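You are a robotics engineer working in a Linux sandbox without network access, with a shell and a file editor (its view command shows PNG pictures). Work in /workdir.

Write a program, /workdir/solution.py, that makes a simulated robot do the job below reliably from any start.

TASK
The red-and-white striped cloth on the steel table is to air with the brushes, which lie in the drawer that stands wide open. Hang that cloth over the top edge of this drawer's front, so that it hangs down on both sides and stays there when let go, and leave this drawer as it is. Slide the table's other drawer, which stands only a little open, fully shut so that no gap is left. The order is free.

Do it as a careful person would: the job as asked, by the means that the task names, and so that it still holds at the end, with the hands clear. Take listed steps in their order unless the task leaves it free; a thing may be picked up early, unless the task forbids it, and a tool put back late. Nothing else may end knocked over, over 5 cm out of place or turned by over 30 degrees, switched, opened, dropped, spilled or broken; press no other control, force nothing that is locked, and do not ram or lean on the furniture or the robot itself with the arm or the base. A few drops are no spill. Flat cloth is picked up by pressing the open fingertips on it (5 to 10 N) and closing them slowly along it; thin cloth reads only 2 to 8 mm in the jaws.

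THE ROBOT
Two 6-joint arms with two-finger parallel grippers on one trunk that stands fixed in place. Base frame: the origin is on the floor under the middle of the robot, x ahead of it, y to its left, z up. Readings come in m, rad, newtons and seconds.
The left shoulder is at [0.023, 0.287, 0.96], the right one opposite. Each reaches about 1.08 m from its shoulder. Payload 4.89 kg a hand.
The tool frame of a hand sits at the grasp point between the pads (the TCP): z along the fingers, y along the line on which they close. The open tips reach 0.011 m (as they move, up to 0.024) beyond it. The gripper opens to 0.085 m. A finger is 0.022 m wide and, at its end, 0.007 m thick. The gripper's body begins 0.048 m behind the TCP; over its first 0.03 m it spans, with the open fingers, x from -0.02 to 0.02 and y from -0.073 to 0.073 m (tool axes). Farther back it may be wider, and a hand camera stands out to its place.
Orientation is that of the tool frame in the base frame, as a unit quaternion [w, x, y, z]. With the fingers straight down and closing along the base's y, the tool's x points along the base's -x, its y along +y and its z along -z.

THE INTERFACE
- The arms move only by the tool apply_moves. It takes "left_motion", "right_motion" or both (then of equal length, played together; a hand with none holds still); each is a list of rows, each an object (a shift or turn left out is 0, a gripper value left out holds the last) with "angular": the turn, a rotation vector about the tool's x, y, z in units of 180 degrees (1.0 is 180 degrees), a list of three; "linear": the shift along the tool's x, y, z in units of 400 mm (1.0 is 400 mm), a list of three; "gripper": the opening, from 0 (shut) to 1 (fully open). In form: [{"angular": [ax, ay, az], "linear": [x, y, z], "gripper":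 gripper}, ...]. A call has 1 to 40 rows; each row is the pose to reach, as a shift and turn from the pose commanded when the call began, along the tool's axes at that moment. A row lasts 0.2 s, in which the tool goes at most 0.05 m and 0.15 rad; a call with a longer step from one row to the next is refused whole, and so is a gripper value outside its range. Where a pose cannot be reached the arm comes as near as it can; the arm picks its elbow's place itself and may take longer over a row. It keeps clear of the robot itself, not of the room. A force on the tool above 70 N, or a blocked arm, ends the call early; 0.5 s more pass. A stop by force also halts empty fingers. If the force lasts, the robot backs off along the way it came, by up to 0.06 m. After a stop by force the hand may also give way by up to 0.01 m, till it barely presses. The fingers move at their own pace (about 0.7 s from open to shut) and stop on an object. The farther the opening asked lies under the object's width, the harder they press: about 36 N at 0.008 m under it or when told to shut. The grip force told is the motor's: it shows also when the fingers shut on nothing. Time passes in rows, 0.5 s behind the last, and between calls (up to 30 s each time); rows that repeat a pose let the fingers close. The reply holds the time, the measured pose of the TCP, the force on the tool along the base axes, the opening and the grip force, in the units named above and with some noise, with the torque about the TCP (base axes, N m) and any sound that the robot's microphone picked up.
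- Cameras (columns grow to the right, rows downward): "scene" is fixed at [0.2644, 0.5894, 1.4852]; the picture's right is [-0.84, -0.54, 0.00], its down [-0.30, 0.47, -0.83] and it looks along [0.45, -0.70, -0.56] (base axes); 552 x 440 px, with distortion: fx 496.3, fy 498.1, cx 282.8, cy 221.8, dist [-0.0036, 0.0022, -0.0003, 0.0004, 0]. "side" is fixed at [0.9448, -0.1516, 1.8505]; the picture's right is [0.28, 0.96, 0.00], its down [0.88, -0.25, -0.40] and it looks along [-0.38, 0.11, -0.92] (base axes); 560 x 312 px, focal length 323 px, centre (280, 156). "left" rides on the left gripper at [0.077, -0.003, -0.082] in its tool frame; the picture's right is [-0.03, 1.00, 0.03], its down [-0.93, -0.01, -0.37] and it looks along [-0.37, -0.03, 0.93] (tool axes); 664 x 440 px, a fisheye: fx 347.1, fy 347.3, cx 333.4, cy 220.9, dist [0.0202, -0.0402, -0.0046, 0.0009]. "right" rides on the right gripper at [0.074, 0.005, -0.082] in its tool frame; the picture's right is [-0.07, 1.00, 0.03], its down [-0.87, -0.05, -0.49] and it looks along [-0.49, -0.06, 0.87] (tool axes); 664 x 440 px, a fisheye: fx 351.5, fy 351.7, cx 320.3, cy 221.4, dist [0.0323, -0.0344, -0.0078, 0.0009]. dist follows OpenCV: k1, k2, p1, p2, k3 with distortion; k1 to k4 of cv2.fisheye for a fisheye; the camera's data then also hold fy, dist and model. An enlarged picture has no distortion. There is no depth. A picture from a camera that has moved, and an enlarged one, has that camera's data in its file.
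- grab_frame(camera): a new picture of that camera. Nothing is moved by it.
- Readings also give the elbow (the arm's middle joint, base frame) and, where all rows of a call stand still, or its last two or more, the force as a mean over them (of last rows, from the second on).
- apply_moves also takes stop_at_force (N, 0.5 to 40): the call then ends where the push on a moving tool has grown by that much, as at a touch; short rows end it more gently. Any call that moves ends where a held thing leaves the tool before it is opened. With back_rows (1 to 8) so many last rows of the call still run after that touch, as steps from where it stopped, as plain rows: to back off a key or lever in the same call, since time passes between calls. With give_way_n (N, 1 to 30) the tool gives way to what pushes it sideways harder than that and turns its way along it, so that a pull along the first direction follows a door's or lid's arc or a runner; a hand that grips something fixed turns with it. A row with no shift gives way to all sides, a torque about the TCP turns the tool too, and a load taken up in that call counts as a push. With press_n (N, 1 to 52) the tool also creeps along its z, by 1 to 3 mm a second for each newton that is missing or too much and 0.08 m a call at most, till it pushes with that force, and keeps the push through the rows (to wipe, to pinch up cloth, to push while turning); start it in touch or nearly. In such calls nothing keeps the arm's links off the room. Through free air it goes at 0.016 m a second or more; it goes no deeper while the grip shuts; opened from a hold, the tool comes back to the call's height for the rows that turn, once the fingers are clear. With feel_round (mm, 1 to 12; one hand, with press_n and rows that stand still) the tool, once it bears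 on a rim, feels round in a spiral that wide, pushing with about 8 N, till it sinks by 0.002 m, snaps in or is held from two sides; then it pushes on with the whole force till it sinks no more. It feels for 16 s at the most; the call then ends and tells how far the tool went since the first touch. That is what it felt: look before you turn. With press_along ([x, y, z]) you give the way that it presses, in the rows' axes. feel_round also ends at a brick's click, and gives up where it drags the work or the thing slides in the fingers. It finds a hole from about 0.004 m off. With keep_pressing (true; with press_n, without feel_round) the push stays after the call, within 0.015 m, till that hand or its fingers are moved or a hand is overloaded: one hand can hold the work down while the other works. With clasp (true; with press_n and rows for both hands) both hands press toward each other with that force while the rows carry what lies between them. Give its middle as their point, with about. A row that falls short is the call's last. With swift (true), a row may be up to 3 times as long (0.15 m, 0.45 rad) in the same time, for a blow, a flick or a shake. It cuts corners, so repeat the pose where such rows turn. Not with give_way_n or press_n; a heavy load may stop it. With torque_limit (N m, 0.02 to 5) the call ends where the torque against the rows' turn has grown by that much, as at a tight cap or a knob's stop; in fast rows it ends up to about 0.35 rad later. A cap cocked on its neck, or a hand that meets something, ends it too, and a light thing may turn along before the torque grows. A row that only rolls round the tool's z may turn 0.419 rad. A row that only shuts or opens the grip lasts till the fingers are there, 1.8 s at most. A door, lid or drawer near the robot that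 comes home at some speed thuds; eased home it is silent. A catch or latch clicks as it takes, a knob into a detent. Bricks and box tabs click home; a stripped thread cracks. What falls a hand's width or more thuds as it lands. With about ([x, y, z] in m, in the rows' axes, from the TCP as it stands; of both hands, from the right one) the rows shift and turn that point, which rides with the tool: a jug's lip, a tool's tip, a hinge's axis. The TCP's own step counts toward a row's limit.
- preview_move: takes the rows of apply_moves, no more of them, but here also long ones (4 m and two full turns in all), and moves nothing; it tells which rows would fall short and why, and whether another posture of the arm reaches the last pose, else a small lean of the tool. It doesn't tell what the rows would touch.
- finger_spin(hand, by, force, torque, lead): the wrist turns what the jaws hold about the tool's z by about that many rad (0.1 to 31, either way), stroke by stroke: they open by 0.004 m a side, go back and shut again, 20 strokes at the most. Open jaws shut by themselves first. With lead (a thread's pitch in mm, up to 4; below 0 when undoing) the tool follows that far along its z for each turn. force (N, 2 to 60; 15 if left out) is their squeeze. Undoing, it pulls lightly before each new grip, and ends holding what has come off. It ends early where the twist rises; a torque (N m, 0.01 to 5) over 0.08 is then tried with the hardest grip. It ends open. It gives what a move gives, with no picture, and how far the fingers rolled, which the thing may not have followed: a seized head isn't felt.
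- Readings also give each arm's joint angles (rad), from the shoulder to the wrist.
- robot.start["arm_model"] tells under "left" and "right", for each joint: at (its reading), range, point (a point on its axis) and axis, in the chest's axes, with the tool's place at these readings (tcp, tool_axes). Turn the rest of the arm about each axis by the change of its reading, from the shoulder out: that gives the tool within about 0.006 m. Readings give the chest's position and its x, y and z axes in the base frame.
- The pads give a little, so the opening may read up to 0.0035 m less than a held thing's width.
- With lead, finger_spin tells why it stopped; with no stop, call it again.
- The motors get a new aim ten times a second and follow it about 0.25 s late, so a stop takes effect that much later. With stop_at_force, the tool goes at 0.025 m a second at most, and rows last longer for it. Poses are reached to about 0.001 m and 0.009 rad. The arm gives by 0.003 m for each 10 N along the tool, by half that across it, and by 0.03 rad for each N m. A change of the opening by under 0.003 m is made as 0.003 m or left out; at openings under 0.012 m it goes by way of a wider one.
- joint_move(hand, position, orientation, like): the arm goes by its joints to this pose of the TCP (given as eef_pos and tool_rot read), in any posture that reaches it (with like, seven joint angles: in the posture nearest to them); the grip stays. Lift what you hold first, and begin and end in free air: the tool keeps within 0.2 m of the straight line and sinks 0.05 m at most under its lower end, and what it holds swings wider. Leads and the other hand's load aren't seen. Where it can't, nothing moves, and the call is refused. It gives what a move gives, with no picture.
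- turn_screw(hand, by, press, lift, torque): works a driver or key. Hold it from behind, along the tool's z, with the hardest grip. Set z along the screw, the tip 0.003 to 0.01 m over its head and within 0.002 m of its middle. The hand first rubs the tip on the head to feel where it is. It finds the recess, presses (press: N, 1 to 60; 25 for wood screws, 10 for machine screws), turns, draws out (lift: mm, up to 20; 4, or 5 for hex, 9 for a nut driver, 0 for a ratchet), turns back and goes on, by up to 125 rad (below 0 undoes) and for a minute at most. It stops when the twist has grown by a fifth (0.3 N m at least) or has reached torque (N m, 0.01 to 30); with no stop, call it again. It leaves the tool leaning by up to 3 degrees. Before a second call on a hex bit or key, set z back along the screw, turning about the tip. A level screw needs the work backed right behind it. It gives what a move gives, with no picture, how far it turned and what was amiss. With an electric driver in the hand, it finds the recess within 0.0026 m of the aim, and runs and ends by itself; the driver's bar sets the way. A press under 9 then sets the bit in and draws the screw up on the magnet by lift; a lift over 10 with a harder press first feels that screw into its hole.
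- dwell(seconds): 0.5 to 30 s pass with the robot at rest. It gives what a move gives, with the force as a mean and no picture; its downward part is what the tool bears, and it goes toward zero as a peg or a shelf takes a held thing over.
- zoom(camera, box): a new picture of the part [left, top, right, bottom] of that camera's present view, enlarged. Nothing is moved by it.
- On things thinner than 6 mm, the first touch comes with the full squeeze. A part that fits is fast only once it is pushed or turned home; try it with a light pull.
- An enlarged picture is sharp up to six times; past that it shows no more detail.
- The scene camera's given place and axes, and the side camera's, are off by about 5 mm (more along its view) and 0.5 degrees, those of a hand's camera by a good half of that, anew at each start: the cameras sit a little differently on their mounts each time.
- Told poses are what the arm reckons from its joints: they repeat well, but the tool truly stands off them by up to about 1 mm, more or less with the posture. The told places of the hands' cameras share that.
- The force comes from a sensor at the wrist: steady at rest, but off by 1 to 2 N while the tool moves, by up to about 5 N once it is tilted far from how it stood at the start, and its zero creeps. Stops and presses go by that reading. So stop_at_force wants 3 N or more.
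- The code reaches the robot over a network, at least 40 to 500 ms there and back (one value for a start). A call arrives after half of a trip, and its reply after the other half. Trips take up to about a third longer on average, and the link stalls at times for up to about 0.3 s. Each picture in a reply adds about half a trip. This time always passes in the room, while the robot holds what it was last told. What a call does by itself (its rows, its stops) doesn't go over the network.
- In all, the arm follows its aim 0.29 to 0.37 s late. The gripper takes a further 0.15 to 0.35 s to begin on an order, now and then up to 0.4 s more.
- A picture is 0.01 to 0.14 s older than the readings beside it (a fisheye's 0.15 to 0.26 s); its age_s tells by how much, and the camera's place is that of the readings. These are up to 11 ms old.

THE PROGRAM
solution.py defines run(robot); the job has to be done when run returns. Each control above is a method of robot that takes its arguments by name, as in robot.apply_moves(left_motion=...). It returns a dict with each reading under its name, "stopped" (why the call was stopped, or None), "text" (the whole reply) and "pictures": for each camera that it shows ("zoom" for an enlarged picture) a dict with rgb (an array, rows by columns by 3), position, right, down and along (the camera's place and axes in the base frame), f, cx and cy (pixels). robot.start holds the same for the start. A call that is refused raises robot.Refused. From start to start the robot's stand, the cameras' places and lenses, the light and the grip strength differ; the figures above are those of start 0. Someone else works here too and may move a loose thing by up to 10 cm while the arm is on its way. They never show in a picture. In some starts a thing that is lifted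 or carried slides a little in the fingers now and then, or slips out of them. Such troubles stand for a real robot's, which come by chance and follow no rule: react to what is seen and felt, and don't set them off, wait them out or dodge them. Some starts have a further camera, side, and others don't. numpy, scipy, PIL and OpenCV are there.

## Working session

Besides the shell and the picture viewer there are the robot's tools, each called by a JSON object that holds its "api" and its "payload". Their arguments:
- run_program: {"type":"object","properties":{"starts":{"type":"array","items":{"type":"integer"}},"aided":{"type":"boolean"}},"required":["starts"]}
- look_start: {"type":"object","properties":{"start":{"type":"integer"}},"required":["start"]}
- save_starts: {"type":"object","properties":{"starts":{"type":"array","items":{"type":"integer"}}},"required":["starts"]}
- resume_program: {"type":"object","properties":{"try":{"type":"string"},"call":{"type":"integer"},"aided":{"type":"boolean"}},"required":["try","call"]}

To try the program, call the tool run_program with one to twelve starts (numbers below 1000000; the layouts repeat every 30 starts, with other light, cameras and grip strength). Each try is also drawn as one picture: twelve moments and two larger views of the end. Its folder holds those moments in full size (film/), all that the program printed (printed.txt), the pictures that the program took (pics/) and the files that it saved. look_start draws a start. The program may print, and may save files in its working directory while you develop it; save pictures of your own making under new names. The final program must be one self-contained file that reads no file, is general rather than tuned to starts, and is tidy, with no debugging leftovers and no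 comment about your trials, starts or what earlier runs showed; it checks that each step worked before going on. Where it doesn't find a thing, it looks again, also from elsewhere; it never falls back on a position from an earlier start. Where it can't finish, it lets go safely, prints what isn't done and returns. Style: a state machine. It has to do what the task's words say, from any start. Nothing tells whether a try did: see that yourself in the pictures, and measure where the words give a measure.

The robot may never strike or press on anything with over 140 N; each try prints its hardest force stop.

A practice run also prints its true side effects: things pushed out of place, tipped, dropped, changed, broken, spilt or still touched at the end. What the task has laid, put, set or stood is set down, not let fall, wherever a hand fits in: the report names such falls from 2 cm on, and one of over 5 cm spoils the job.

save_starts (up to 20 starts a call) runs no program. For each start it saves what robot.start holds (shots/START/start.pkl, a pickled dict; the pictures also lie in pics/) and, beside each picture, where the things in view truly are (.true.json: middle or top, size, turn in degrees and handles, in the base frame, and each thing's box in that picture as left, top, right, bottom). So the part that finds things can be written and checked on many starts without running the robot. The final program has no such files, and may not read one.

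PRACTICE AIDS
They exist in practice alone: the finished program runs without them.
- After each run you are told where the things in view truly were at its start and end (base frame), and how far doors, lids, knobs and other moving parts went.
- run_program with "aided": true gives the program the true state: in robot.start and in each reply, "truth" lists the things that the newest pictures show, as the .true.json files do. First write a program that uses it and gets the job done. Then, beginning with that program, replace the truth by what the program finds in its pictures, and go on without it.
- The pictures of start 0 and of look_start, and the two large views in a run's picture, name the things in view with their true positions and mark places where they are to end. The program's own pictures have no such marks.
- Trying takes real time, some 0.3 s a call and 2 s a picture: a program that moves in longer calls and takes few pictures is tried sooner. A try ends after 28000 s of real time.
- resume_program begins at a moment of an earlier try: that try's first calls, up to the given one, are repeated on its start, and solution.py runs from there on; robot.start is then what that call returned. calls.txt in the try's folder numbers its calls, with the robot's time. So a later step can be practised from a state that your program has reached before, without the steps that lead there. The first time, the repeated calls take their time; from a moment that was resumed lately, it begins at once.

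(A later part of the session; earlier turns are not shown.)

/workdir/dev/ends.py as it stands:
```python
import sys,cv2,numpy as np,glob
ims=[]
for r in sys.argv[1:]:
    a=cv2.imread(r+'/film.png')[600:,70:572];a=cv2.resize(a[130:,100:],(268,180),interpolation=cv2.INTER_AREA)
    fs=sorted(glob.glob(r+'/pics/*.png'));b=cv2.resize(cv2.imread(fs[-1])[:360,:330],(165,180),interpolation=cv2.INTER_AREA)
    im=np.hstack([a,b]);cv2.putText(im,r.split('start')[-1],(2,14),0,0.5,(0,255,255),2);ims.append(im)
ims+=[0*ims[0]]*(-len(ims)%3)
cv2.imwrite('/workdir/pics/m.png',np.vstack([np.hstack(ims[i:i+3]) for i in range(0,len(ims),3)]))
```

{"api": "run_program", "payload": {"starts": [3000,3001,3002,3003,3004,3005,3006,3007,3008,3009,3010,3011]}}

```text
start 3000: the program ran to its end; ended at 123 s after 47 calls; force stops 0; side effects: none; picture: runs/031_start3000/film.png
truly, at the start (base frame, m): towel drawer middle [0.874, -0.381, 0.748], slid to 0.1 (shut 0.0, open 0.336); glass cloth middle [0.982, 0.12, 0.897], its own corners [[0.856, 0.198, 0.896], [0.856, 0.192, 0.898], [1.114, 0.164, 0.898], [1.116, 0.166, 0.896]], 56% lying open; scrubbing brush middle [0.625, 0.195, 0.748], turned -38.0 degrees; brush drawer middle [0.651, 0.123, 0.748], slid to 0.33 (shut 0.0, open 0.336)
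truly, at the end (base frame, m): towel drawer middle [0.974, -0.382, 0.748], slid to -0.0 (shut 0.0, open 0.336); glass cloth middle [0.501, 0.061, 0.791], its own corners [[0.446, 0.127, 0.75], [0.444, 0.125, 0.756], [0.529, 0.114, 0.718], [0.528, 0.117, 0.718]], 20% lying open; brush drawer middle [0.651, 0.123, 0.748], slid to 0.33 (shut 0.0, open 0.336); bottle brush middle [0.77, 0.125, 0.739], turned -90.0 degrees; scrubbing brush middle [0.625, 0.195, 0.748], turned -38.0 degrees; tea towel middle [0.984, -0.404, 0.896], its own corners [[0.816, -0.246, 0.896], [0.827, -0.551, 0.896], [1.135, -0.551, 0.896], [1.123, -0.246, 0.896]], 100% lying open
truly, parts that move: towel drawer slides from 0 (shut) to 336 (open) mm: 100 at the start, -0 to 100 on the way, -0 at the end; brush drawer slides from 0 (shut) to 336 (open) mm: 330 at the start, 330 to 330 on the way, 330 at the end
state: find_table
state: survey
state: shut_drawer
state: find_cloth
state: approach
state: pinch
state: lift
state: drape
state: release
state: check_hang
state: withdraw
done

start 3001: the program ran to its end; ended at 106 s after 47 calls; force stops 0; side effects: none; picture: runs/031_start3001/film.png
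truly, at the start (base frame, m): towel drawer middle [0.912, -0.273, 0.763], slid to 0.1 (shut 0.0, open 0.336); glass cloth middle [0.968, 0.237, 0.911], its own corners [[0.835, 0.302, 0.911], [0.836, 0.295, 0.912], [1.096, 0.294, 0.912], [1.097, 0.296, 0.911]], 56% lying open; brush drawer middle [0.672, 0.209, 0.763], slid to 0.2968 (shut 0.0, open 0.336); scrubbing brush middle [0.635, 0.269, 0.763], turned -85.0 degrees
truly, at the end (base frame, m): towel drawer middle [1.011, -0.264, 0.763], slid to 0.0 (shut 0.0, open 0.336); glass cloth middle [0.53, 0.13, 0.805], its own corners [[0.468, 0.19, 0.765], [0.466, 0.188, 0.77], [0.552, 0.188, 0.735], [0.55, 0.19, 0.733]], 21% lying open; brush drawer middle [0.672, 0.209, 0.763], slid to 0.2968 (shut 0.0, open 0.336); scrubbing brush middle [0.635, 0.269, 0.763], turned -85.0 degrees; bottle brush middle [0.8, 0.22, 0.753], turned -85.0 degrees; tea towel middle [1.024, -0.285, 0.911], its own corners [[0.84, -0.145, 0.911], [0.883, -0.447, 0.911], [1.189, -0.415, 0.911], [1.147, -0.113, 0.911]], 100% lying open; glass cloth middle [0.958, 0.467, 0.911], its own corners [[0.817, 0.512, 0.911], [0.819, 0.507, 0.912], [1.076, 0.541, 0.912], [1.077, 0.544, 0.911]], 56% lying open
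truly, parts that move: towel drawer slides from 0 (shut) to 336 (open) mm: 100 at the start, 0 to 100 on the way, 0 at the end; brush drawer slides from 0 (shut) to 336 (open) mm: 296.8 at the start, 296.8 to 296.8 on the way, 296.8 at the end
state: find_table
state: survey
state: shut_drawer
state: find_cloth
state: approach
state: pinch
state: lift
state: drape
state: release
state: check_hang
state: withdraw
done

start 3002: the program ran to its end; ended at 107 s after 46 calls; force stops 0; side effects: none; picture: runs/031_start3002/film.png
truly, at the start (base frame, m): towel drawer middle [0.854, -0.35, 0.763], slid to 0.1 (shut 0.0, open 0.336); glass cloth middle [0.993, 0.144, 0.911], its own corners [[0.871, 0.229, 0.91], [0.871, 0.223, 0.912], [1.127, 0.179, 0.912], [1.129, 0.182, 0.91]], 56% lying open; brush drawer middle [0.663, 0.166, 0.763], slid to 0.33 (shut 0.0, open 0.336); scrubbing brush middle [0.635, 0.227, 0.763], turned -70.0 degrees; tea towel middle [0.963, -0.38, 0.91], its own corners [[0.804, -0.212, 0.91], [0.797, -0.517, 0.91], [1.104, -0.535, 0.91], [1.111, -0.23, 0.91]], 100% lying open
truly, at the end (base frame, m): towel drawer middle [0.953, -0.357, 0.763], slid to 0.0 (shut 0.0, open 0.336); glass cloth middle [0.51, 0.117, 0.805], its own corners [[0.459, 0.186, 0.765], [0.457, 0.184, 0.769], [0.539, 0.17, 0.734], [0.538, 0.172, 0.732]], 20% lying open; brush drawer middle [0.663, 0.166, 0.763], slid to 0.33 (shut 0.0, open 0.336); scrubbing brush middle [0.635, 0.227, 0.763], turned -70.0 degrees; bottle brush middle [0.79, 0.165, 0.753], turned -100.0 degrees; tea towel middle [0.963, -0.38, 0.91], its own corners [[0.804, -0.212, 0.91], [0.797, -0.517, 0.91], [1.104, -0.535, 0.91], [1.111, -0.23, 0.91]],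 100% lying open
truly, parts that move: towel drawer slides from 0 (shut) to 336 (open) mm: 100 at the start, -0 to 100 on the way, 0 at the end; brush drawer slides from 0 (shut) to 336 (open) mm: 330 at the start, 330 to 330 on the way, 330 at the end
state: find_table
state: survey
state: shut_drawer
state: find_cloth
state: approach
state: pinch
state: lift
state: drape
state: release
state: check_hang
state: withdraw
done

start 3003: the program ran to its end; ended at 99 s after 47 calls; force stops 0; side effects: none; picture: runs/031_start3003/film.png
truly, at the start (base frame, m): towel drawer middle [0.778, -0.395, 0.745], slid to 0.1 (shut 0.0, open 0.336); glass cloth middle [0.923, 0.097, 0.893], its own corners [[0.802, 0.184, 0.893], [0.802, 0.178, 0.894], [1.058, 0.13, 0.894], [1.06, 0.133, 0.893]], 56% lying open; tea towel middle [0.887, -0.426, 0.892], its own corners [[0.73, -0.257, 0.893], [0.72, -0.562, 0.893], [1.027, -0.584, 0.893], [1.037, -0.279, 0.893]], 100% lying open; brush drawer middle [0.613, 0.121, 0.745], slid to 0.3096 (shut 0.0, open 0.336); scrubbing brush middle [0.587, 0.187, 0.745], turned -95.0 degrees; bottle brush middle [0.741, 0.11, 0.735], turned -95.0 degrees; glass cloth middle [0.952, 0.325, 0.893], its own corners [[0.821, 0.395, 0.893], [0.822, 0.388, 0.894], [1.082, 0.377, 0.894], [1.083, 0.38, 0.893]], 56% lying open
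truly, at the end (base frame, m): towel drawer middle [0.878, -0.404, 0.745], slid to -0.0 (shut 0.0, open 0.336); glass cloth middle [0.46, 0.074, 0.787], its own corners [[0.41, 0.143, 0.746], [0.408, 0.142, 0.751], [0.491, 0.127, 0.717], [0.489, 0.129, 0.715]], 20% lying open; brush drawer middle [0.613, 0.121, 0.745], slid to 0.3096 (shut 0.0, open 0.336); scrubbing brush middle [0.587, 0.187, 0.745], turned -95.0 degrees; bottle brush middle [0.741, 0.11, 0.735], turned -95.0 degrees; tea towel middle [0.887, -0.426, 0.892], its own corners [[0.73, -0.257, 0.893], [0.72, -0.562, 0.893], [1.027, -0.584, 0.893], [1.037, -0.279, 0.893]], 100% lying open
truly, parts that move: towel drawer slides from 0 (shut) to 336 (open) mm: 100 at the start, -0 to 100 on the way, -0 at the end; brush drawer slides from 0 (shut) to 336 (open) mm: 309.6 at the start, 309.6 to 309.6 on the way, 309.6 at the end
state: find_table
state: survey
state: shut_drawer
state: find_cloth
state: approach
state: pinch
state: lift
state: drape
state: release
state: check_hang
state: withdraw
done

start 3004: the program ran to its end; ended at 117 s after 47 calls; force stops 0; side effects: none; picture: runs/031_start3004/film.png
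truly, at the start (base frame, m): towel drawer middle [0.872, -0.232, 0.751], slid to 0.1 (shut 0.0, open 0.336); glass cloth middle [0.936, 0.276, 0.9], its own corners [[0.803, 0.343, 0.899], [0.804, 0.337, 0.901], [1.064, 0.331, 0.901], [1.066, 0.334, 0.899]], 56% lying open; brush drawer middle [0.607, 0.25, 0.751], slid to 0.33 (shut 0.0, open 0.336); scrubbing brush middle [0.584, 0.308, 0.751], turned -120.0 degrees
truly, at the end (base frame, m): towel drawer middle [0.972, -0.225, 0.751], slid to -0.0 (shut 0.0, open 0.336); glass cloth middle [0.463, 0.176, 0.794], its own corners [[0.401, 0.237, 0.753], [0.4, 0.235, 0.758], [0.485, 0.232, 0.722], [0.483, 0.234, 0.721]], 20% lying open; brush drawer middle [0.607, 0.25, 0.751], slid to 0.33 (shut 0.0, open 0.336); scrubbing brush middle [0.584, 0.308, 0.751], turned -120.0 degrees; bottle brush middle [0.734, 0.259, 0.741], turned -86.0 degrees; tea towel middle [0.985, -0.246, 0.899], its own corners [[0.803, -0.103, 0.899], [0.841, -0.406, 0.899], [1.148, -0.379, 0.899], [1.109, -0.076, 0.899]], 100% lying open
truly, parts that move: towel drawer slides from 0 (shut) to 336 (open) mm: 100 at the start, -0 to 100 on the way, -0 at the end; brush drawer slides from 0 (shut) to 336 (open) mm: 330 at the start, 330 to 330 on the way, 330 at the end
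state: find_table
state: survey
state: shut_drawer
state: find_cloth
state: approach
state: pinch
state: lift
state: drape
state: release
state: check_hang
state: withdraw
done

start 3005: the program ran to its end; ended at 106 s after 47 calls; force stops 0; side effects: none; picture: runs/031_start3005/film.png
truly, at the start (base frame, m): towel drawer middle [0.834, -0.442, 0.749], slid to 0.1 (shut 0.0, open 0.336); glass cloth middle [0.979, 0.05, 0.897], its own corners [[0.859, 0.137, 0.896], [0.859, 0.131, 0.898], [1.114, 0.084, 0.898], [1.116, 0.086, 0.896]], 56% lying open; scrubbing brush middle [0.614, 0.144, 0.749], turned -142.0 degrees; brush drawer middle [0.649, 0.077, 0.749], slid to 0.33 (shut 0.0, open 0.336)
truly, at the end (base frame, m): towel drawer middle [0.934, -0.45, 0.749], slid to -0.0 (shut 0.0, open 0.336); glass cloth middle [0.496, 0.027, 0.791], its own corners [[0.444, 0.097, 0.751], [0.443, 0.096, 0.756], [0.527, 0.078, 0.718], [0.524, 0.081, 0.718]], 20% lying open; brush drawer middle [0.649, 0.077, 0.749], slid to 0.33 (shut 0.0, open 0.336); scrubbing brush middle [0.614, 0.144, 0.749], turned -142.0 degrees; bottle brush middle [0.77, 0.075, 0.739], turned -103.0 degrees; tea towel middle [0.943, -0.473, 0.896], its own corners [[0.786, -0.303, 0.896], [0.775, -0.608, 0.896], [1.082, -0.63, 0.896], [1.093, -0.325, 0.896]], 100% lying open
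truly, parts that move: towel drawer slides from 0 (shut) to 336 (open) mm: 100 at the start, -0 to 100 on the way, -0 at the end; brush drawer slides from 0 (shut) to 336 (open) mm: 330 at the start, 330 to 330 on the way, 330 at the end
state: find_table
state: survey
state: shut_drawer
state: find_cloth
state: approach
state: pinch
state: lift
state: drape
state: release
state: check_hang
state: withdraw
done

start 3006: the program ran to its end; ended at 123 s after 47 calls; force stops 0; side effects: none; picture: runs/031_start3006/film.png
truly, at the start (base frame, m): towel drawer middle [0.865, -0.351, 0.749], slid to 0.1 (shut 0.0, open 0.336); glass cloth middle [0.97, 0.151, 0.898], its own corners [[0.843, 0.228, 0.897], [0.844, 0.222, 0.899], [1.102, 0.195, 0.899], [1.104, 0.198, 0.897]], 56% lying open; brush drawer middle [0.639, 0.151, 0.749], slid to 0.33 (shut 0.0, open 0.336); scrubbing brush middle [0.613, 0.219, 0.749], turned -39.0 degrees; bottle brush middle [0.758, 0.152, 0.74], turned -95.0 degrees
truly, at the end (base frame, m): towel drawer middle [0.965, -0.352, 0.749], slid to -0.0 (shut 0.0, open 0.336); glass cloth middle [0.49, 0.089, 0.792], its own corners [[0.433, 0.154, 0.752], [0.431, 0.153, 0.757], [0.517, 0.143, 0.719], [0.515, 0.146, 0.719]], 20% lying open; brush drawer middle [0.639, 0.151, 0.749], slid to 0.33 (shut 0.0, open 0.336); bottle brush middle [0.758, 0.152, 0.74], turned -95.0 degrees; scrubbing brush middle [0.613, 0.219, 0.749], turned -39.0 degrees; tea towel middle [0.976, -0.373, 0.897], its own corners [[0.806, -0.217, 0.897], [0.82, -0.522, 0.897], [1.127, -0.519, 0.897], [1.114, -0.214, 0.897]], 100% lying open
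truly, parts that move: towel drawer slides from 0 (shut) to 336 (open) mm: 100 at the start, -0 to 100 on the way, -0 at the end; brush drawer slides from 0 (shut) to 336 (open) mm: 330 at the start, 330 to 330 on the way, 330 at the end
state: find_table
state: survey
state: shut_drawer
state: find_cloth
state: approach
state: pinch
state: lift
state: drape
state: release
state: check_hang
state: withdraw
done

start 3007: the program ran to its end; ended at 113 s after 46 calls; force stops 0; side effects: none; picture: runs/031_start3007/film.png
truly, at the start (base frame, m): towel drawer middle [0.893, -0.232, 0.748], slid to 0.1 (shut 0.0, open 0.336); glass cloth middle [0.961, 0.277, 0.897], its own corners [[0.829, 0.344, 0.896], [0.83, 0.338, 0.898], [1.089, 0.331, 0.898], [1.091, 0.333, 0.896]], 56% lying open; brush drawer middle [0.631, 0.252, 0.748], slid to 0.33 (shut 0.0, open 0.336); scrubbing brush middle [0.599, 0.301, 0.748], turned -112.0 degrees; bottle brush middle [0.753, 0.257, 0.738], turned -96.0 degrees
truly, at the end (base frame, m): towel drawer middle [0.993, -0.225, 0.748], slid to 0.0 (shut 0.0, open 0.336); glass cloth middle [0.487, 0.178, 0.791], its own corners [[0.427, 0.238, 0.75], [0.425, 0.237, 0.755], [0.509, 0.236, 0.72], [0.508, 0.236, 0.718]], 20% lying open; brush drawer middle [0.631, 0.252, 0.748], slid to 0.33 (shut 0.0, open 0.336); scrubbing brush middle [0.599, 0.301, 0.748], turned -112.0 degrees; bottle brush middle [0.753, 0.257, 0.738], turned -96.0 degrees; tea towel middle [1.006, -0.246, 0.896], its own corners [[0.825, -0.102, 0.896], [0.861, -0.405, 0.896], [1.168, -0.38, 0.896], [1.132, -0.077, 0.896]], 100% lying open
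truly, parts that move: towel drawer slides from 0 (shut) to 336 (open) mm: 100 at the start, -0 to 100 on the way, 0 at the end; brush drawer slides from 0 (shut) to 336 (open) mm: 330 at the start, 330 to 330 on the way, 330 at the end
state: find_table
state: survey
state: shut_drawer
state: find_cloth
state: approach
state: pinch
state: lift
state: drape
state: release
state: check_hang
state: withdraw
done

start 3008: the program ran to its end; ended at 105 s after 47 calls; force stops 0; side effects: none; picture: runs/031_start3008/film.png
truly, at the start (base frame, m): towel drawer middle [0.838, -0.23, 0.761], slid to 0.1 (shut 0.0, open 0.336); glass cloth middle [0.884, 0.281, 0.91], its own corners [[0.749, 0.343, 0.909], [0.751, 0.337, 0.911], [1.011, 0.34, 0.911], [1.012, 0.343, 0.909]], 56% lying open; brush drawer middle [0.556, 0.243, 0.761], slid to 0.33 (shut 0.0, open 0.336); scrubbing brush middle [0.509, 0.296, 0.761], turned -67.0 degrees; bottle brush middle [0.675, 0.254, 0.752], turned -93.0 degrees
truly, at the end (base frame, m): towel drawer middle [0.938, -0.219, 0.761], slid to 0.0 (shut 0.0, open 0.336); glass cloth middle [0.415, 0.164, 0.804], its own corners [[0.351, 0.223, 0.763], [0.35, 0.221, 0.769], [0.437, 0.221, 0.732], [0.435, 0.224, 0.731]], 20% lying open; brush drawer middle [0.556, 0.243, 0.761], slid to 0.33 (shut 0.0, open 0.336); scrubbing brush middle [0.509, 0.296, 0.761], turned -67.0 degrees; bottle brush middle [0.675, 0.254, 0.752], turned -93.0 degrees; tea towel middle [0.951, -0.239, 0.909], its own corners [[0.764, -0.103, 0.909], [0.813, -0.405, 0.909], [1.119, -0.366, 0.909], [1.07, -0.065, 0.909]], 100% lying open
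truly, parts that move: towel drawer slides from 0 (shut) to 336 (open) mm: 100 at the start, -0 to 100 on the way, 0 at the end; brush drawer slides from 0 (shut) to 336 (open) mm: 330 at the start, 330 to 330 on the way, 330 at the end
state: find_table
state: survey
state: shut_drawer
state: find_cloth
state: approach
state: pinch
state: lift
state: drape
state: release
state: check_hang
state: withdraw
done

start 3009: the program ran to its end; ended at 111 s after 47 calls; force stops 0; side effects: none; picture: runs/031_start3009/film.png
truly, at the start (base frame, m): towel drawer middle [0.815, -0.388, 0.756], slid to 0.1 (shut 0.0, open 0.336); glass cloth middle [0.958, 0.105, 0.905], its own corners [[0.838, 0.191, 0.904], [0.837, 0.185, 0.906], [1.093, 0.139, 0.906], [1.095, 0.141, 0.904]], 56% lying open
truly, at the end (base frame, m): towel drawer middle [0.915, -0.396, 0.756], slid to -0.0 (shut 0.0, open 0.336); glass cloth middle [0.49, 0.079, 0.799], its own corners [[0.439, 0.148, 0.758], [0.438, 0.147, 0.763], [0.52, 0.132, 0.728], [0.518, 0.133, 0.726]], 20% lying open; brush drawer middle [0.644, 0.129, 0.756], slid to 0.3147 (shut 0.0, open 0.336); scrubbing brush middle [0.617, 0.195, 0.756], turned -95.0 degrees; bottle brush middle [0.771, 0.118, 0.747], turned -95.0 degrees; tea towel middle [0.924, -0.419, 0.904], its own corners [[0.767, -0.25, 0.904], [0.757, -0.555, 0.904], [1.064, -0.576, 0.904], [1.074, -0.271, 0.904]], 100% lying open
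truly, parts that move: towel drawer slides from 0 (shut) to 336 (open) mm: 100 at the start, -0 to 100 on the way, -0 at the end; brush drawer slides from 0 (shut) to 336 (open) mm: 314.7 at the start, 314.7 to 314.7 on the way, 314.7 at the end
state: find_table
state: survey
state: shut_drawer
state: find_cloth
state: approach
state: pinch
state: lift
state: drape
state: release
state: check_hang
state: withdraw
done

start 3010: the program ran to its end; ended at 104 s after 47 calls; force stops 0; side effects: none; picture: runs/031_start3010/film.png
truly, at the start (base frame, m): towel drawer middle [0.868, -0.37, 0.758], slid to 0.1 (shut 0.0, open 0.336); glass cloth middle [0.969, 0.133, 0.907], its own corners [[0.841, 0.209, 0.906], [0.841, 0.203, 0.908], [1.1, 0.179, 0.908], [1.102, 0.181, 0.906]], 56% lying open; scrubbing brush middle [0.596, 0.193, 0.758], turned -82.0 degrees; brush drawer middle [0.638, 0.13, 0.758], slid to 0.33 (shut 0.0, open 0.336); bottle brush middle [0.763, 0.134, 0.748], turned -99.0 degrees
truly, at the end (base frame, m): towel drawer middle [0.968, -0.37, 0.758], slid to -0.0 (shut 0.0, open 0.336); glass cloth middle [0.489, 0.067, 0.801], its own corners [[0.432, 0.133, 0.76], [0.431, 0.131, 0.765], [0.517, 0.122, 0.73], [0.515, 0.124, 0.728]], 19% lying open; brush drawer middle [0.638, 0.13, 0.758], slid to 0.33 (shut 0.0, open 0.336); scrubbing brush middle [0.596, 0.193, 0.758], turned -82.0 degrees; bottle brush middle [0.763, 0.134, 0.748], turned -99.0 degrees; tea towel middle [0.98, -0.391, 0.906], its own corners [[0.808, -0.236, 0.906], [0.825, -0.541, 0.906], [1.133, -0.535, 0.906], [1.116, -0.231, 0.906]], 100% lying open
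truly, parts that move: towel drawer slides from 0 (shut) to 336 (open) mm: 100 at the start, -0 to 100 on the way, -0 at the end; brush drawer slides from 0 (shut) to 336 (open) mm: 330 at the start, 330 to 330 on the way, 330 at the end
state: find_table
state: survey
state: shut_drawer
state: find_cloth
state: approach
state: pinch
state: lift
state: drape
state: release
state: check_hang
state: withdraw
done

start 3011: the program ran to its end; ended at 98 s after 47 calls; force stops 0; side effects: none; picture: runs/031_start3011/film.png
truly, at the start (base frame, m): towel drawer middle [0.849, -0.402, 0.751], slid to 0.1 (shut 0.0, open 0.336); glass cloth middle [0.979, 0.094, 0.899], its own corners [[0.857, 0.177, 0.899], [0.857, 0.171, 0.9], [1.114, 0.131, 0.9], [1.115, 0.134, 0.899]], 56% lying open; brush drawer middle [0.663, 0.11, 0.751], slid to 0.3157 (shut 0.0, open 0.336); scrubbing brush middle [0.635, 0.175, 0.751], turned -93.0 degrees
truly, at the end (base frame, m): towel drawer middle [0.949, -0.408, 0.751], slid to -0.0 (shut 0.0, open 0.336); glass cloth middle [0.514, 0.063, 0.799], its own corners [[0.463, 0.13, 0.771], [0.457, 0.116, 0.741], [0.551, 0.142, 0.746], [0.545, 0.082, 0.71]], 24% lying open; brush drawer middle [0.663, 0.11, 0.751], slid to 0.3157 (shut 0.0, open 0.336); scrubbing brush middle [0.635, 0.175, 0.751], turned -93.0 degrees; bottle brush middle [0.791, 0.102, 0.741], turned -93.0 degrees; tea towel middle [0.959, -0.43, 0.898], its own corners [[0.797, -0.265, 0.899], [0.795, -0.57, 0.899], [1.103, -0.583, 0.899], [1.105, -0.278, 0.899]], 100% lying open
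truly, parts that move: towel drawer slides from 0 (shut) to 336 (open) mm: 100 at the start, -0 to 100 on the way, -0 at the end; brush drawer slides from 0 (shut) to 336 (open) mm: 315.7 at the start, 315.7 to 315.7 on the way, 315.7 at the end
state: find_table
state: survey
state: shut_drawer
state: find_cloth
state: approach
state: pinch
state: lift
state: drape
state: release
state: check_hang
state: withdraw
done
```

```bash
cd /workdir && python dev/ends.py runs/031_* && ls runs/031_start3000 runs/031_start3000/film
```

```text
runs/031_start3000:
calls.txt
film
film.png
pics
printed.txt
solution.py

runs/031_start3000/film:
00_0s.png
01_10s.png
02_17s.png
03_37s.png
04_45s.png
05_57s.png
06_62s.png
07_73s.png
08_86s.png
09_104s.png
10_109s.png
11_123s.png
```

View /workdir/pics/m.png

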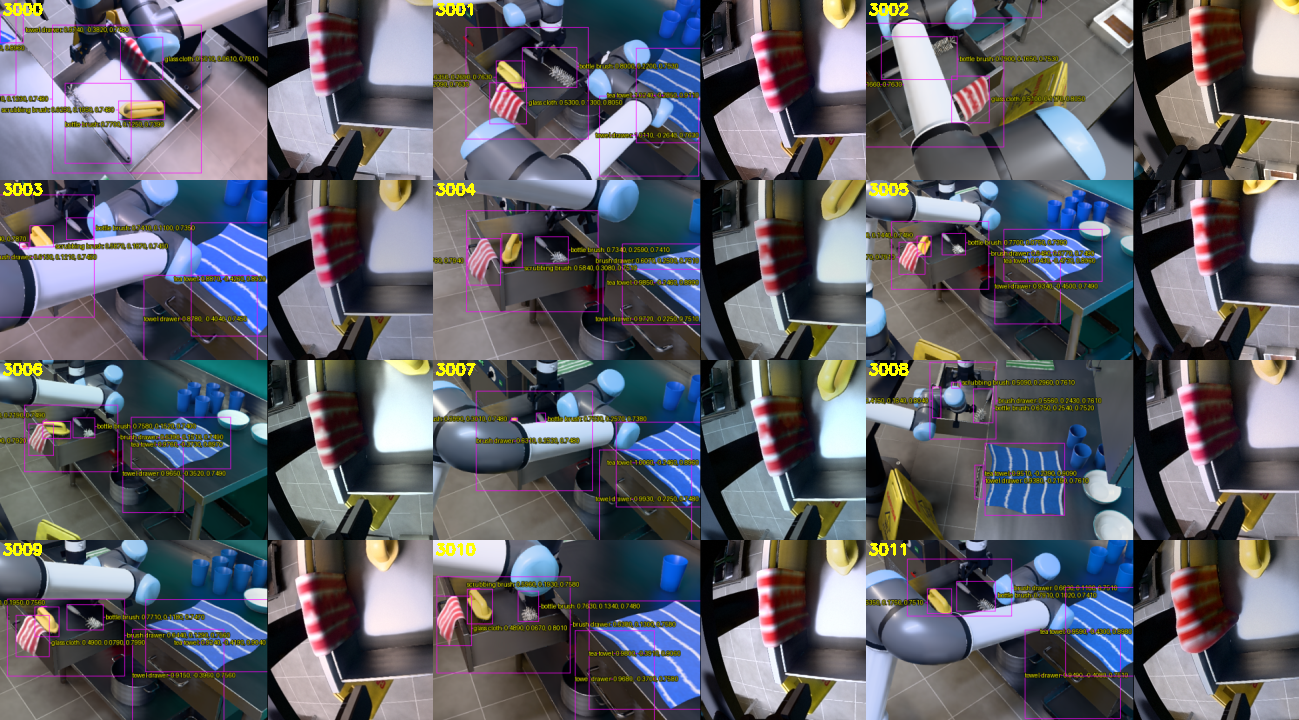

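{"api": "run_program", "payload": {"starts": [3012,3013,3014,3015,3016,3017,3018,3019,3020,3021,3022,3023]}}

```text
start 3012: the program ran to its end; ended at 101 s after 47 calls; force stops 0; side effects: none; picture: runs/032_start3012/film.png
truly, at the start (base frame, m): towel drawer middle [0.849, -0.356, 0.759], slid to 0.1 (shut 0.0, open 0.336); glass cloth middle [0.987, 0.138, 0.907], its own corners [[0.866, 0.223, 0.907], [0.866, 0.217, 0.908], [1.122, 0.173, 0.908], [1.124, 0.176, 0.907]], 56% lying open; brush drawer middle [0.696, 0.157, 0.759], slid to 0.2914 (shut 0.0, open 0.336); scrubbing brush middle [0.668, 0.223, 0.759], turned -94.0 degrees; tea towel middle [0.958, -0.386, 0.907], its own corners [[0.799, -0.218, 0.907], [0.792, -0.523, 0.907], [1.099, -0.541, 0.907], [1.106, -0.236, 0.907]], 100% lying open
truly, at the end (base frame, m): towel drawer middle [0.948, -0.363, 0.759], slid to -0.0 (shut 0.0, open 0.336); glass cloth middle [0.543, 0.11, 0.801], its own corners [[0.491, 0.179, 0.761], [0.489, 0.178, 0.767], [0.573, 0.162, 0.729], [0.572, 0.165, 0.728]], 19% lying open; brush drawer middle [0.696, 0.157, 0.759], slid to 0.2914 (shut 0.0, open 0.336); scrubbing brush middle [0.668, 0.223, 0.759], turned -94.0 degrees; bottle brush middle [0.823, 0.148, 0.749], turned -94.0 degrees; tea towel middle [0.958, -0.386, 0.907], its own corners [[0.799, -0.218, 0.907], [0.792, -0.523, 0.907], [1.099, -0.541, 0.907], [1.106, -0.236, 0.907]], 100% lying open; glass cloth middle [1.014, 0.367, 0.907], its own corners [[0.882, 0.434, 0.907], [0.883, 0.428, 0.908], [1.143, 0.42, 0.908], [1.144, 0.423, 0.907]], 56% lying open
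truly, parts that move: towel drawer slides from 0 (shut) to 336 (open) mm: 100 at the start, -0 to 100 on the way, -0 at the end; brush drawer slides from 0 (shut) to 336 (open) mm: 291.4 at the start, 291.4 to 291.4 on the way, 291.4 at the end
state: find_table
state: survey
state: shut_drawer
state: find_cloth
state: approach
state: pinch
state: lift
state: drape
state: release
state: check_hang
state: withdraw
done

start 3013: the program ran to its end; ended at 102 s after 47 calls; force stops 0; side effects: none; picture: runs/032_start3013/film.png
truly, at the start (base frame, m): towel drawer middle [0.819, -0.369, 0.751], slid to 0.1 (shut 0.0, open 0.336); glass cloth middle [0.953, 0.126, 0.9], its own corners [[0.831, 0.21, 0.899], [0.831, 0.204, 0.901], [1.088, 0.162, 0.901], [1.09, 0.165, 0.899]], 56% lying open; tea towel middle [0.928, -0.398, 0.899], its own corners [[0.768, -0.231, 0.899], [0.763, -0.537, 0.899], [1.071, -0.553, 0.899], [1.075, -0.247, 0.899]], 100% lying open
truly, at the end (base frame, m): towel drawer middle [0.918, -0.376, 0.751], slid to -0.0 (shut 0.0, open 0.336); glass cloth middle [0.473, 0.068, 0.798], its own corners [[0.415, 0.116, 0.758], [0.421, 0.11, 0.737], [0.501, 0.156, 0.751], [0.497, 0.104, 0.72]], 20% lying open; brush drawer middle [0.623, 0.146, 0.751], slid to 0.33 (shut 0.0, open 0.336); bottle brush middle [0.754, 0.139, 0.742], turned -94.0 degrees; scrubbing brush middle [0.591, 0.223, 0.751], turned -59.0 degrees; tea towel middle [0.928, -0.398, 0.899], its own corners [[0.768, -0.231, 0.899], [0.763, -0.537, 0.899], [1.071, -0.553, 0.899], [1.075, -0.247, 0.899]], 100% lying open
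truly, parts that move: towel drawer slides from 0 (shut) to 336 (open) mm: 100 at the start, -0 to 100 on the way, -0 at the end; brush drawer slides from 0 (shut) to 336 (open) mm: 330 at the start, 330 to 330 on the way, 330 at the end
state: find_table
state: survey
state: shut_drawer
state: find_cloth
state: approach
state: pinch
state: lift
state: drape
state: release
state: check_hang
state: withdraw
done

start 3014: the program ran to its end; ended at 112 s after 46 calls; force stops 0; side effects: none; picture: runs/032_start3014/film.png
truly, at the start (base frame, m): towel drawer middle [0.835, -0.321, 0.755], slid to 0.1 (shut 0.0, open 0.336); glass cloth middle [0.929, 0.183, 0.903], its own corners [[0.801, 0.257, 0.903], [0.801, 0.251, 0.904], [1.06, 0.23, 0.904], [1.062, 0.233, 0.903]], 56% lying open; tea towel middle [0.947, -0.341, 0.903], its own corners [[0.773, -0.188, 0.903], [0.794, -0.493, 0.903], [1.102, -0.483, 0.903], [1.081, -0.179, 0.903]], 100% lying open; brush drawer middle [0.598, 0.176, 0.755], slid to 0.33 (shut 0.0, open 0.336); scrubbing brush middle [0.58, 0.239, 0.755], turned -120.0 degrees
truly, at the end (base frame, m): towel drawer middle [0.935, -0.319, 0.755], slid to 0.0 (shut 0.0, open 0.336); glass cloth middle [0.45, 0.114, 0.798], its own corners [[0.394, 0.179, 0.757], [0.392, 0.177, 0.762], [0.476, 0.17, 0.727], [0.475, 0.171, 0.724]], 19% lying open; brush drawer middle [0.598, 0.176, 0.755], slid to 0.33 (shut 0.0, open 0.336); scrubbing brush middle [0.58, 0.239, 0.755], turned -120.0 degrees; bottle brush middle [0.729, 0.182, 0.745], turned -95.0 degrees; tea towel middle [0.947, -0.341, 0.903], its own corners [[0.773, -0.188, 0.903], [0.794, -0.493, 0.903], [1.102, -0.483, 0.903], [1.081, -0.179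, 0.903]], 100% lying open
truly, parts that move: towel drawer slides from 0 (shut) to 336 (open) mm: 100 at the start, -0 to 100 on the way, 0 at the end; brush drawer slides from 0 (shut) to 336 (open) mm: 330 at the start, 330 to 330 on the way, 330 at the end
state: find_table
state: survey
state: shut_drawer
state: find_cloth
state: approach
state: pinch
state: lift
state: drape
state: release
state: check_hang
state: withdraw
done

start 3015: the program ran to its end; ended at 141 s after 53 calls; force stops 0; side effects: none; picture: runs/032_start3015/film.png
truly, at the start (base frame, m): towel drawer middle [0.908, -0.291, 0.748], slid to 0.1 (shut 0.0, open 0.336); glass cloth middle [0.966, 0.219, 0.896], its own corners [[0.833, 0.284, 0.896], [0.834, 0.278, 0.897], [1.094, 0.275, 0.897], [1.095, 0.278, 0.896]], 56% lying open; brush drawer middle [0.674, 0.192, 0.748], slid to 0.2934 (shut 0.0, open 0.336); scrubbing brush middle [0.636, 0.252, 0.748], turned -85.0 degrees
truly, at the end (base frame, m): towel drawer middle [1.008, -0.282, 0.748], slid to 0.0 (shut 0.0, open 0.336); glass cloth middle [0.53, 0.115, 0.79], its own corners [[0.469, 0.175, 0.749], [0.467, 0.174, 0.756], [0.552, 0.17, 0.718], [0.55, 0.174, 0.717]], 20% lying open; brush drawer middle [0.674, 0.192, 0.748], slid to 0.2934 (shut 0.0, open 0.336); scrubbing brush middle [0.636, 0.252, 0.748], turned -85.0 degrees; bottle brush middle [0.801, 0.202, 0.738], turned -85.0 degrees; tea towel middle [1.021, -0.303, 0.895], its own corners [[0.837, -0.162, 0.896], [0.879, -0.465, 0.896], [1.185, -0.434, 0.896], [1.143, -0.132, 0.896]], 100% lying open; glass cloth middle [0.957, 0.449, 0.896], its own corners [[0.816, 0.495, 0.896], [0.817, 0.489, 0.897], [1.075, 0.522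, 0.897], [1.076, 0.525, 0.896]], 56% lying open
truly, parts that move: towel drawer slides from 0 (shut) to 336 (open) mm: 100 at the start, -0 to 100 on the way, 0 at the end; brush drawer slides from 0 (shut) to 336 (open) mm: 293.4 at the start, 293.4 to 293.4 on the way, 293.4 at the end
state: find_table
state: survey
state: shut_drawer
state: find_cloth
state: approach
state: pinch
state: lift
state: drape
state: drape
state: release
state: check_hang
state: withdraw
done

start 3016: the program ran to its end; ended at 104 s after 47 calls; force stops 0; side effects: none; picture: runs/032_start3016/film.png
truly, at the start (base frame, m): towel drawer middle [0.866, -0.339, 0.758], slid to 0.1 (shut 0.0, open 0.336); glass cloth middle [0.97, 0.163, 0.907], its own corners [[0.843, 0.24, 0.906], [0.844, 0.234, 0.908], [1.102, 0.208, 0.908], [1.104, 0.21, 0.906]], 56% lying open; scrubbing brush middle [0.61, 0.215, 0.758], turned -44.0 degrees; brush drawer middle [0.64, 0.163, 0.758], slid to 0.33 (shut 0.0, open 0.336)
truly, at the end (base frame, m): towel drawer middle [0.966, -0.339, 0.758], slid to 0.0 (shut 0.0, open 0.336); glass cloth middle [0.49, 0.101, 0.801], its own corners [[0.435, 0.166, 0.76], [0.432, 0.165, 0.766], [0.517, 0.155, 0.728], [0.515, 0.157, 0.728]], 20% lying open; brush drawer middle [0.64, 0.163, 0.758], slid to 0.33 (shut 0.0, open 0.336); scrubbing brush middle [0.61, 0.215, 0.758], turned -44.0 degrees; bottle brush middle [0.765, 0.168, 0.749], turned -93.0 degrees; tea towel middle [0.977, -0.361, 0.906], its own corners [[0.807, -0.205, 0.906], [0.821, -0.51, 0.906], [1.128, -0.507, 0.906], [1.114, -0.202, 0.906]], 100% lying open
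truly, parts that move: towel drawer slides from 0 (shut) to 336 (open) mm: 100 at the start, -0 to 100 on the way, 0 at the end; brush drawer slides from 0 (shut) to 336 (open) mm: 330 at the start, 330 to 330 on the way, 330 at the end
state: find_table
state: survey
state: shut_drawer
state: find_cloth
state: approach
state: pinch
state: lift
state: drape
state: release
state: check_hang
state: withdraw
done

start 3017: the program ran to its end; ended at 97 s after 47 calls; force stops 0; side effects: none; picture: runs/032_start3017/film.png
truly, at the start (base frame, m): towel drawer middle [0.873, -0.301, 0.749], slid to 0.1 (shut 0.0, open 0.336); glass cloth middle [0.983, 0.2, 0.898], its own corners [[0.857, 0.278, 0.897], [0.857, 0.272, 0.899], [1.116, 0.243, 0.899], [1.117, 0.245, 0.897]], 56% lying open; brush drawer middle [0.652, 0.203, 0.749], slid to 0.33 (shut 0.0, open 0.336); scrubbing brush middle [0.631, 0.267, 0.749], turned -100.0 degrees; bottle brush middle [0.783, 0.192, 0.74], turned -98.0 degrees
truly, at the end (base frame, m): towel drawer middle [0.973, -0.303, 0.749], slid to -0.0 (shut 0.0, open 0.336); glass cloth middle [0.502, 0.143, 0.792], its own corners [[0.447, 0.209, 0.751], [0.445, 0.208, 0.757], [0.529, 0.197, 0.72], [0.527, 0.2, 0.719]], 20% lying open; brush drawer middle [0.652, 0.203, 0.749], slid to 0.33 (shut 0.0, open 0.336); scrubbing brush middle [0.631, 0.267, 0.749], turned -100.0 degrees; bottle brush middle [0.783, 0.192, 0.74], turned -98.0 degrees; tea towel middle [0.984, -0.325, 0.897], its own corners [[0.815, -0.166, 0.897], [0.826, -0.471, 0.897], [1.134, -0.472, 0.897], [1.123, -0.167, 0.897]], 100% lying open
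truly, parts that move: towel drawer slides from 0 (shut) to 336 (open) mm: 100 at the start, -0 to 100 on the way, -0 at the end; brush drawer slides from 0 (shut) to 336 (open) mm: 330 at the start, 330 to 330 on the way, 330 at the end
state: find_table
state: survey
state: shut_drawer
state: find_cloth
state: approach
state: pinch
state: lift
state: drape
state: release
state: check_hang
state: withdraw
done

start 3018: the program ran to its end; ended at 201 s after 86 calls; force stops 0; side effects: none; picture: runs/032_start3018/film.png
truly, at the start (base frame, m): towel drawer middle [0.831, -0.278, 0.755], slid to 0.1 (shut 0.0, open 0.336); glass cloth middle [0.898, 0.23, 0.904], its own corners [[0.766, 0.298, 0.903], [0.767, 0.291, 0.905], [1.027, 0.284, 0.905], [1.028, 0.287, 0.903]], 56% lying open; brush drawer middle [0.587, 0.207, 0.755], slid to 0.3109 (shut 0.0, open 0.336); scrubbing brush middle [0.551, 0.268, 0.755], turned -86.0 degrees; bottle brush middle [0.715, 0.215, 0.746], turned -86.0 degrees
truly, at the end (base frame, m): towel drawer middle [0.93, -0.272, 0.755], slid to 0.0 (shut 0.0, open 0.336); glass cloth middle [0.431, 0.136, 0.799], its own corners [[0.463, 0.231, 0.818], [0.472, 0.156, 0.753], [0.391, 0.199, 0.736], [0.392, 0.156, 0.681]], 26% lying open; brush drawer middle [0.587, 0.207, 0.755], slid to 0.3109 (shut 0.0, open 0.336); scrubbing brush middle [0.551, 0.268, 0.755], turned -86.0 degrees; bottle brush middle [0.715, 0.215, 0.746], turned -86.0 degrees; tea towel middle [0.943, -0.293, 0.903], its own corners [[0.762, -0.149, 0.903], [0.798, -0.452, 0.903], [1.105, -0.426, 0.903], [1.069, -0.123, 0.903]], 100% lying open
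truly, parts that move: towel drawer slides from 0 (shut) to 336 (open) mm: 100 at the start, -0 to 100 on the way, 0 at the end; brush drawer slides from 0 (shut) to 336 (open) mm: 310.9 at the start, 310.9 to 310.9 on the way, 310.9 at the end
state: find_table
state: survey
state: shut_drawer
state: find_cloth
state: approach
state: pinch
state: lift
state: drape
state: drape
state: drape
state: lay_back
state: find_cloth
state: approach
state: pinch
state: lift
state: drape
state: release
state: check_hang
state: withdraw
done

start 3019: the program ran to its end; ended at 109 s after 46 calls; force stops 0; side effects: none; picture: runs/032_start3019/film.png
truly, at the start (base frame, m): towel drawer middle [0.852, -0.246, 0.748], slid to 0.1 (shut 0.0, open 0.336); glass cloth middle [0.919, 0.262, 0.897], its own corners [[0.786, 0.33, 0.896], [0.787, 0.323, 0.898], [1.047, 0.316, 0.898], [1.049, 0.319, 0.896]], 56% lying open; brush drawer middle [0.589, 0.238, 0.748], slid to 0.33 (shut 0.0, open 0.336); scrubbing brush middle [0.542, 0.291, 0.748], turned -43.0 degrees
truly, at the end (base frame, m): towel drawer middle [0.951, -0.239, 0.748], slid to -0.0 (shut 0.0, open 0.336); glass cloth middle [0.446, 0.16, 0.791], its own corners [[0.384, 0.219, 0.75], [0.382, 0.218, 0.754], [0.468, 0.22, 0.722], [0.468, 0.219, 0.718]], 19% lying open; brush drawer middle [0.589, 0.238, 0.748], slid to 0.33 (shut 0.0, open 0.336); bottle brush middle [0.708, 0.247, 0.738], turned -86.0 degrees; scrubbing brush middle [0.542, 0.291, 0.748], turned -43.0 degrees; tea towel middle [0.964, -0.26, 0.896], its own corners [[0.783, -0.117, 0.896], [0.819, -0.42, 0.896], [1.126, -0.394, 0.896], [1.09, -0.091, 0.896]], 100% lying open
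truly, parts that move: towel drawer slides from 0 (shut) to 336 (open) mm: 100 at the start, -0 to 100 on the way, -0 at the end; brush drawer slides from 0 (shut) to 336 (open) mm: 330 at the start, 330 to 330 on the way, 330 at the end
state: find_table
state: survey
state: shut_drawer
state: find_cloth
state: approach
state: pinch
state: lift
state: drape
state: release
state: check_hang
state: withdraw
done

start 3020: the program ran to its end; ended at 124 s after 57 calls; force stops 0; side effects: none; picture: runs/032_start3020/film.png
truly, at the start (base frame, m): towel drawer middle [0.832, -0.453, 0.754], slid to 0.1 (shut 0.0, open 0.336); glass cloth middle [0.986, 0.036, 0.903], its own corners [[0.867, 0.126, 0.902], [0.867, 0.119, 0.904], [1.121, 0.068, 0.904], [1.123, 0.07, 0.902]], 56% lying open; scrubbing brush middle [0.627, 0.123, 0.754], turned -134.0 degrees; brush drawer middle [0.657, 0.069, 0.754], slid to 0.33 (shut 0.0, open 0.336); bottle brush middle [0.784, 0.059, 0.745], turned -106.0 degrees
truly, at the end (base frame, m): towel drawer middle [0.932, -0.463, 0.754], slid to -0.0 (shut 0.0, open 0.336); glass cloth middle [0.502, 0.02, 0.797], its own corners [[0.452, 0.089, 0.757], [0.45, 0.088, 0.761], [0.534, 0.074, 0.728], [0.532, 0.074, 0.724]], 20% lying open; brush drawer middle [0.657, 0.069, 0.754], slid to 0.33 (shut 0.0, open 0.336); scrubbing brush middle [0.627, 0.123, 0.754], turned -134.0 degrees; bottle brush middle [0.784, 0.059, 0.745], turned -106.0 degrees; tea towel middle [0.94, -0.486, 0.902], its own corners [[0.787, -0.313, 0.902], [0.771, -0.618, 0.902], [1.077, -0.646, 0.902], [1.093, -0.341, 0.902]], 100% lying open
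truly, parts that move: towel drawer slides from 0 (shut) to 336 (open) mm: 100 at the start, -0 to 100 on the way, -0 at the end; brush drawer slides from 0 (shut) to 336 (open) mm: 330 at the start, 330 to 330 on the way, 330 at the end
state: find_table
state: survey
state: shut_drawer
state: find_cloth
state: approach
state: draw_near
state: find_cloth
state: approach
state: pinch
state: lift
state: drape
state: release
state: check_hang
state: withdraw
done

start 3021: the program ran to its end; ended at 115 s after 47 calls; force stops 0; side effects: none; picture: runs/032_start3021/film.png
truly, at the start (base frame, m): towel drawer middle [0.895, -0.294, 0.748], slid to 0.1 (shut 0.0, open 0.336); glass cloth middle [0.963, 0.214, 0.897], its own corners [[0.83, 0.281, 0.896], [0.831, 0.275, 0.898], [1.091, 0.268, 0.898], [1.093, 0.271, 0.896]], 56% lying open; brush drawer middle [0.633, 0.189, 0.748], slid to 0.33 (shut 0.0, open 0.336); scrubbing brush middle [0.582, 0.246, 0.748], turned -125.0 degrees
truly, at the end (base frame, m): towel drawer middle [0.995, -0.288, 0.748], slid to -0.0 (shut 0.0, open 0.336); glass cloth middle [0.489, 0.115, 0.791], its own corners [[0.427, 0.176, 0.75], [0.426, 0.175, 0.756], [0.513, 0.171, 0.718], [0.512, 0.174, 0.718]], 20% lying open; brush drawer middle [0.633, 0.189, 0.748], slid to 0.33 (shut 0.0, open 0.336); scrubbing brush middle [0.582, 0.246, 0.748], turned -125.0 degrees; bottle brush middle [0.752, 0.201, 0.739], turned -99.0 degrees; tea towel middle [1.008, -0.309, 0.896], its own corners [[0.826, -0.165, 0.896], [0.863, -0.468, 0.896], [1.17, -0.442, 0.896], [1.133, -0.14, 0.896]], 100% lying open
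truly, parts that move: towel drawer slides from 0 (shut) to 336 (open) mm: 100 at the start, -0 to 100 on the way, -0 at the end; brush drawer slides from 0 (shut) to 336 (open) mm: 330 at the start, 330 to 330 on the way, 330 at the end
state: find_table
state: survey
state: shut_drawer
state: find_cloth
state: approach
state: pinch
state: lift
state: drape
state: release
state: check_hang
state: withdraw
done

start 3022: the program ran to its end; ended at 113 s after 47 calls; force stops 0; side effects: none; picture: runs/032_start3022/film.png
truly, at the start (base frame, m): towel drawer middle [0.851, -0.372, 0.751], slid to 0.1 (shut 0.0, open 0.336); glass cloth middle [0.997, 0.12, 0.899], its own corners [[0.877, 0.207, 0.899], [0.877, 0.201, 0.9], [1.132, 0.153, 0.9], [1.134, 0.155, 0.899]], 56% lying open; tea towel middle [0.959, -0.404, 0.898], its own corners [[0.803, -0.233, 0.899], [0.792, -0.539, 0.899], [1.099, -0.561, 0.899], [1.11, -0.256, 0.899]], 100% lying open
truly, at the end (base frame, m): towel drawer middle [0.95, -0.381, 0.751], slid to 0.0 (shut 0.0, open 0.336); glass cloth middle [0.531, 0.096, 0.793], its own corners [[0.479, 0.166, 0.753], [0.478, 0.165, 0.758], [0.562, 0.148, 0.721], [0.56, 0.151, 0.72]], 20% lying open; brush drawer middle [0.685, 0.145, 0.751], slid to 0.3125 (shut 0.0, open 0.336); scrubbing brush middle [0.658, 0.211, 0.751], turned -95.0 degrees; bottle brush middle [0.812, 0.134, 0.741], turned -95.0 degrees; tea towel middle [0.959, -0.404, 0.898], its own corners [[0.803, -0.233, 0.899], [0.792, -0.539, 0.899], [1.099, -0.561, 0.899], [1.11, -0.256, 0.899]], 100% lying open
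truly, parts that move: towel drawer slides from 0 (shut) to 336 (open) mm: 100 at the start, -0 to 100 on the way, 0 at the end; brush drawer slides from 0 (shut) to 336 (open) mm: 312.5 at the start, 312.5 to 312.5 on the way, 312.5 at the end
state: find_table
state: survey
state: shut_drawer
state: find_cloth
state: approach
state: pinch
state: lift
state: drape
state: release
state: check_hang
state: withdraw
done

start 3023: the program ran to its end; ended at 99 s after 47 calls; force stops 0; side effects: none; picture: runs/032_start3023/film.png
truly, at the start (base frame, m): towel drawer middle [0.821, -0.329, 0.751], slid to 0.1 (shut 0.0, open 0.336); glass cloth middle [0.912, 0.175, 0.899], its own corners [[0.783, 0.249, 0.899], [0.783, 0.243, 0.9], [1.043, 0.223, 0.9], [1.044, 0.226, 0.899]], 56% lying open; brush drawer middle [0.581, 0.166, 0.751], slid to 0.33 (shut 0.0, open 0.336); scrubbing brush middle [0.554, 0.235, 0.751], turned -62.0 degrees; bottle brush middle [0.703, 0.167, 0.741], turned -83.0 degrees
truly, at the end (base frame, m): towel drawer middle [0.921, -0.327, 0.751], slid to -0.0 (shut 0.0, open 0.336); glass cloth middle [0.434, 0.099, 0.793], its own corners [[0.375, 0.162, 0.753], [0.374, 0.161, 0.758], [0.459, 0.154, 0.721], [0.458, 0.156, 0.72]], 21% lying open; brush drawer middle [0.581, 0.166, 0.751], slid to 0.33 (shut 0.0, open 0.336); bottle brush middle [0.703, 0.167, 0.741], turned -83.0 degrees; scrubbing brush middle [0.554, 0.235, 0.751], turned -62.0 degrees; tea towel middle [0.933, -0.349, 0.899], its own corners [[0.758, -0.197, 0.899], [0.781, -0.501, 0.899], [1.089, -0.49, 0.899], [1.066, -0.186, 0.899]], 100% lying open
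truly, parts that move: towel drawer slides from 0 (shut) to 336 (open) mm: 100 at the start, -0 to 100 on the way, -0 at the end; brush drawer slides from 0 (shut) to 336 (open) mm: 330 at the start, 330 to 330 on the way, 330 at the end
state: find_table
state: survey
state: shut_drawer
state: find_cloth
state: approach
state: pinch
state: lift
state: drape
state: release
state: check_hang
state: withdraw
done
```

```bash
cd /workdir && python dev/ends.py runs/032_* && cat dev/pics.py && ls runs/032_start3018/pics | grep png | tr '\n' ' '
```

```text
import sys,glob,cv2,numpy as np
# pics.py cols width run:first:last ...
cols,W=int(sys.argv[1]),int(sys.argv[2]);ims=[]
for a in sys.argv[3:]:
    r,i,j=a.split(':');fs=sorted(glob.glob(f'/workdir/runs/{r}/pics/*.png'))
    for k,f in list(enumerate(fs))[int(i):int(j)]:
        im=cv2.resize(cv2.imread(f),(W,int(W*0.665)),interpolation=cv2.INTER_AREA);cv2.putText(im,f'{r[9:]} #{k} '+f.split('/')[-1][:-4],(2,12),0,0.42,(0,255,255));ims.append(im)
ims+=[0*ims[0]]*(-len(ims)%cols)
cv2.imwrite('/workdir/pics/m.png',np.vstack([np.hstack(ims[i:i+cols]) for i in range(0,len(ims),cols)]))
000_left.png 000_right.png 000_scene.png 000_side.png 002_left.png 004_right.png 007_right.png 009_left.png 011_left.png 014_left.png 025_left.png 027_left.png 029_left.png 033_left.png 042_right.png 047_right.png 049_right.png 056_right.png 058_right.png 065_right.png 067_right.png 075_left.png 078_left.png 080_left.png 083_left.png 091_right.png 096_right.png 099_right.png 103_left.png 105_left.png 107_left.png 
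```

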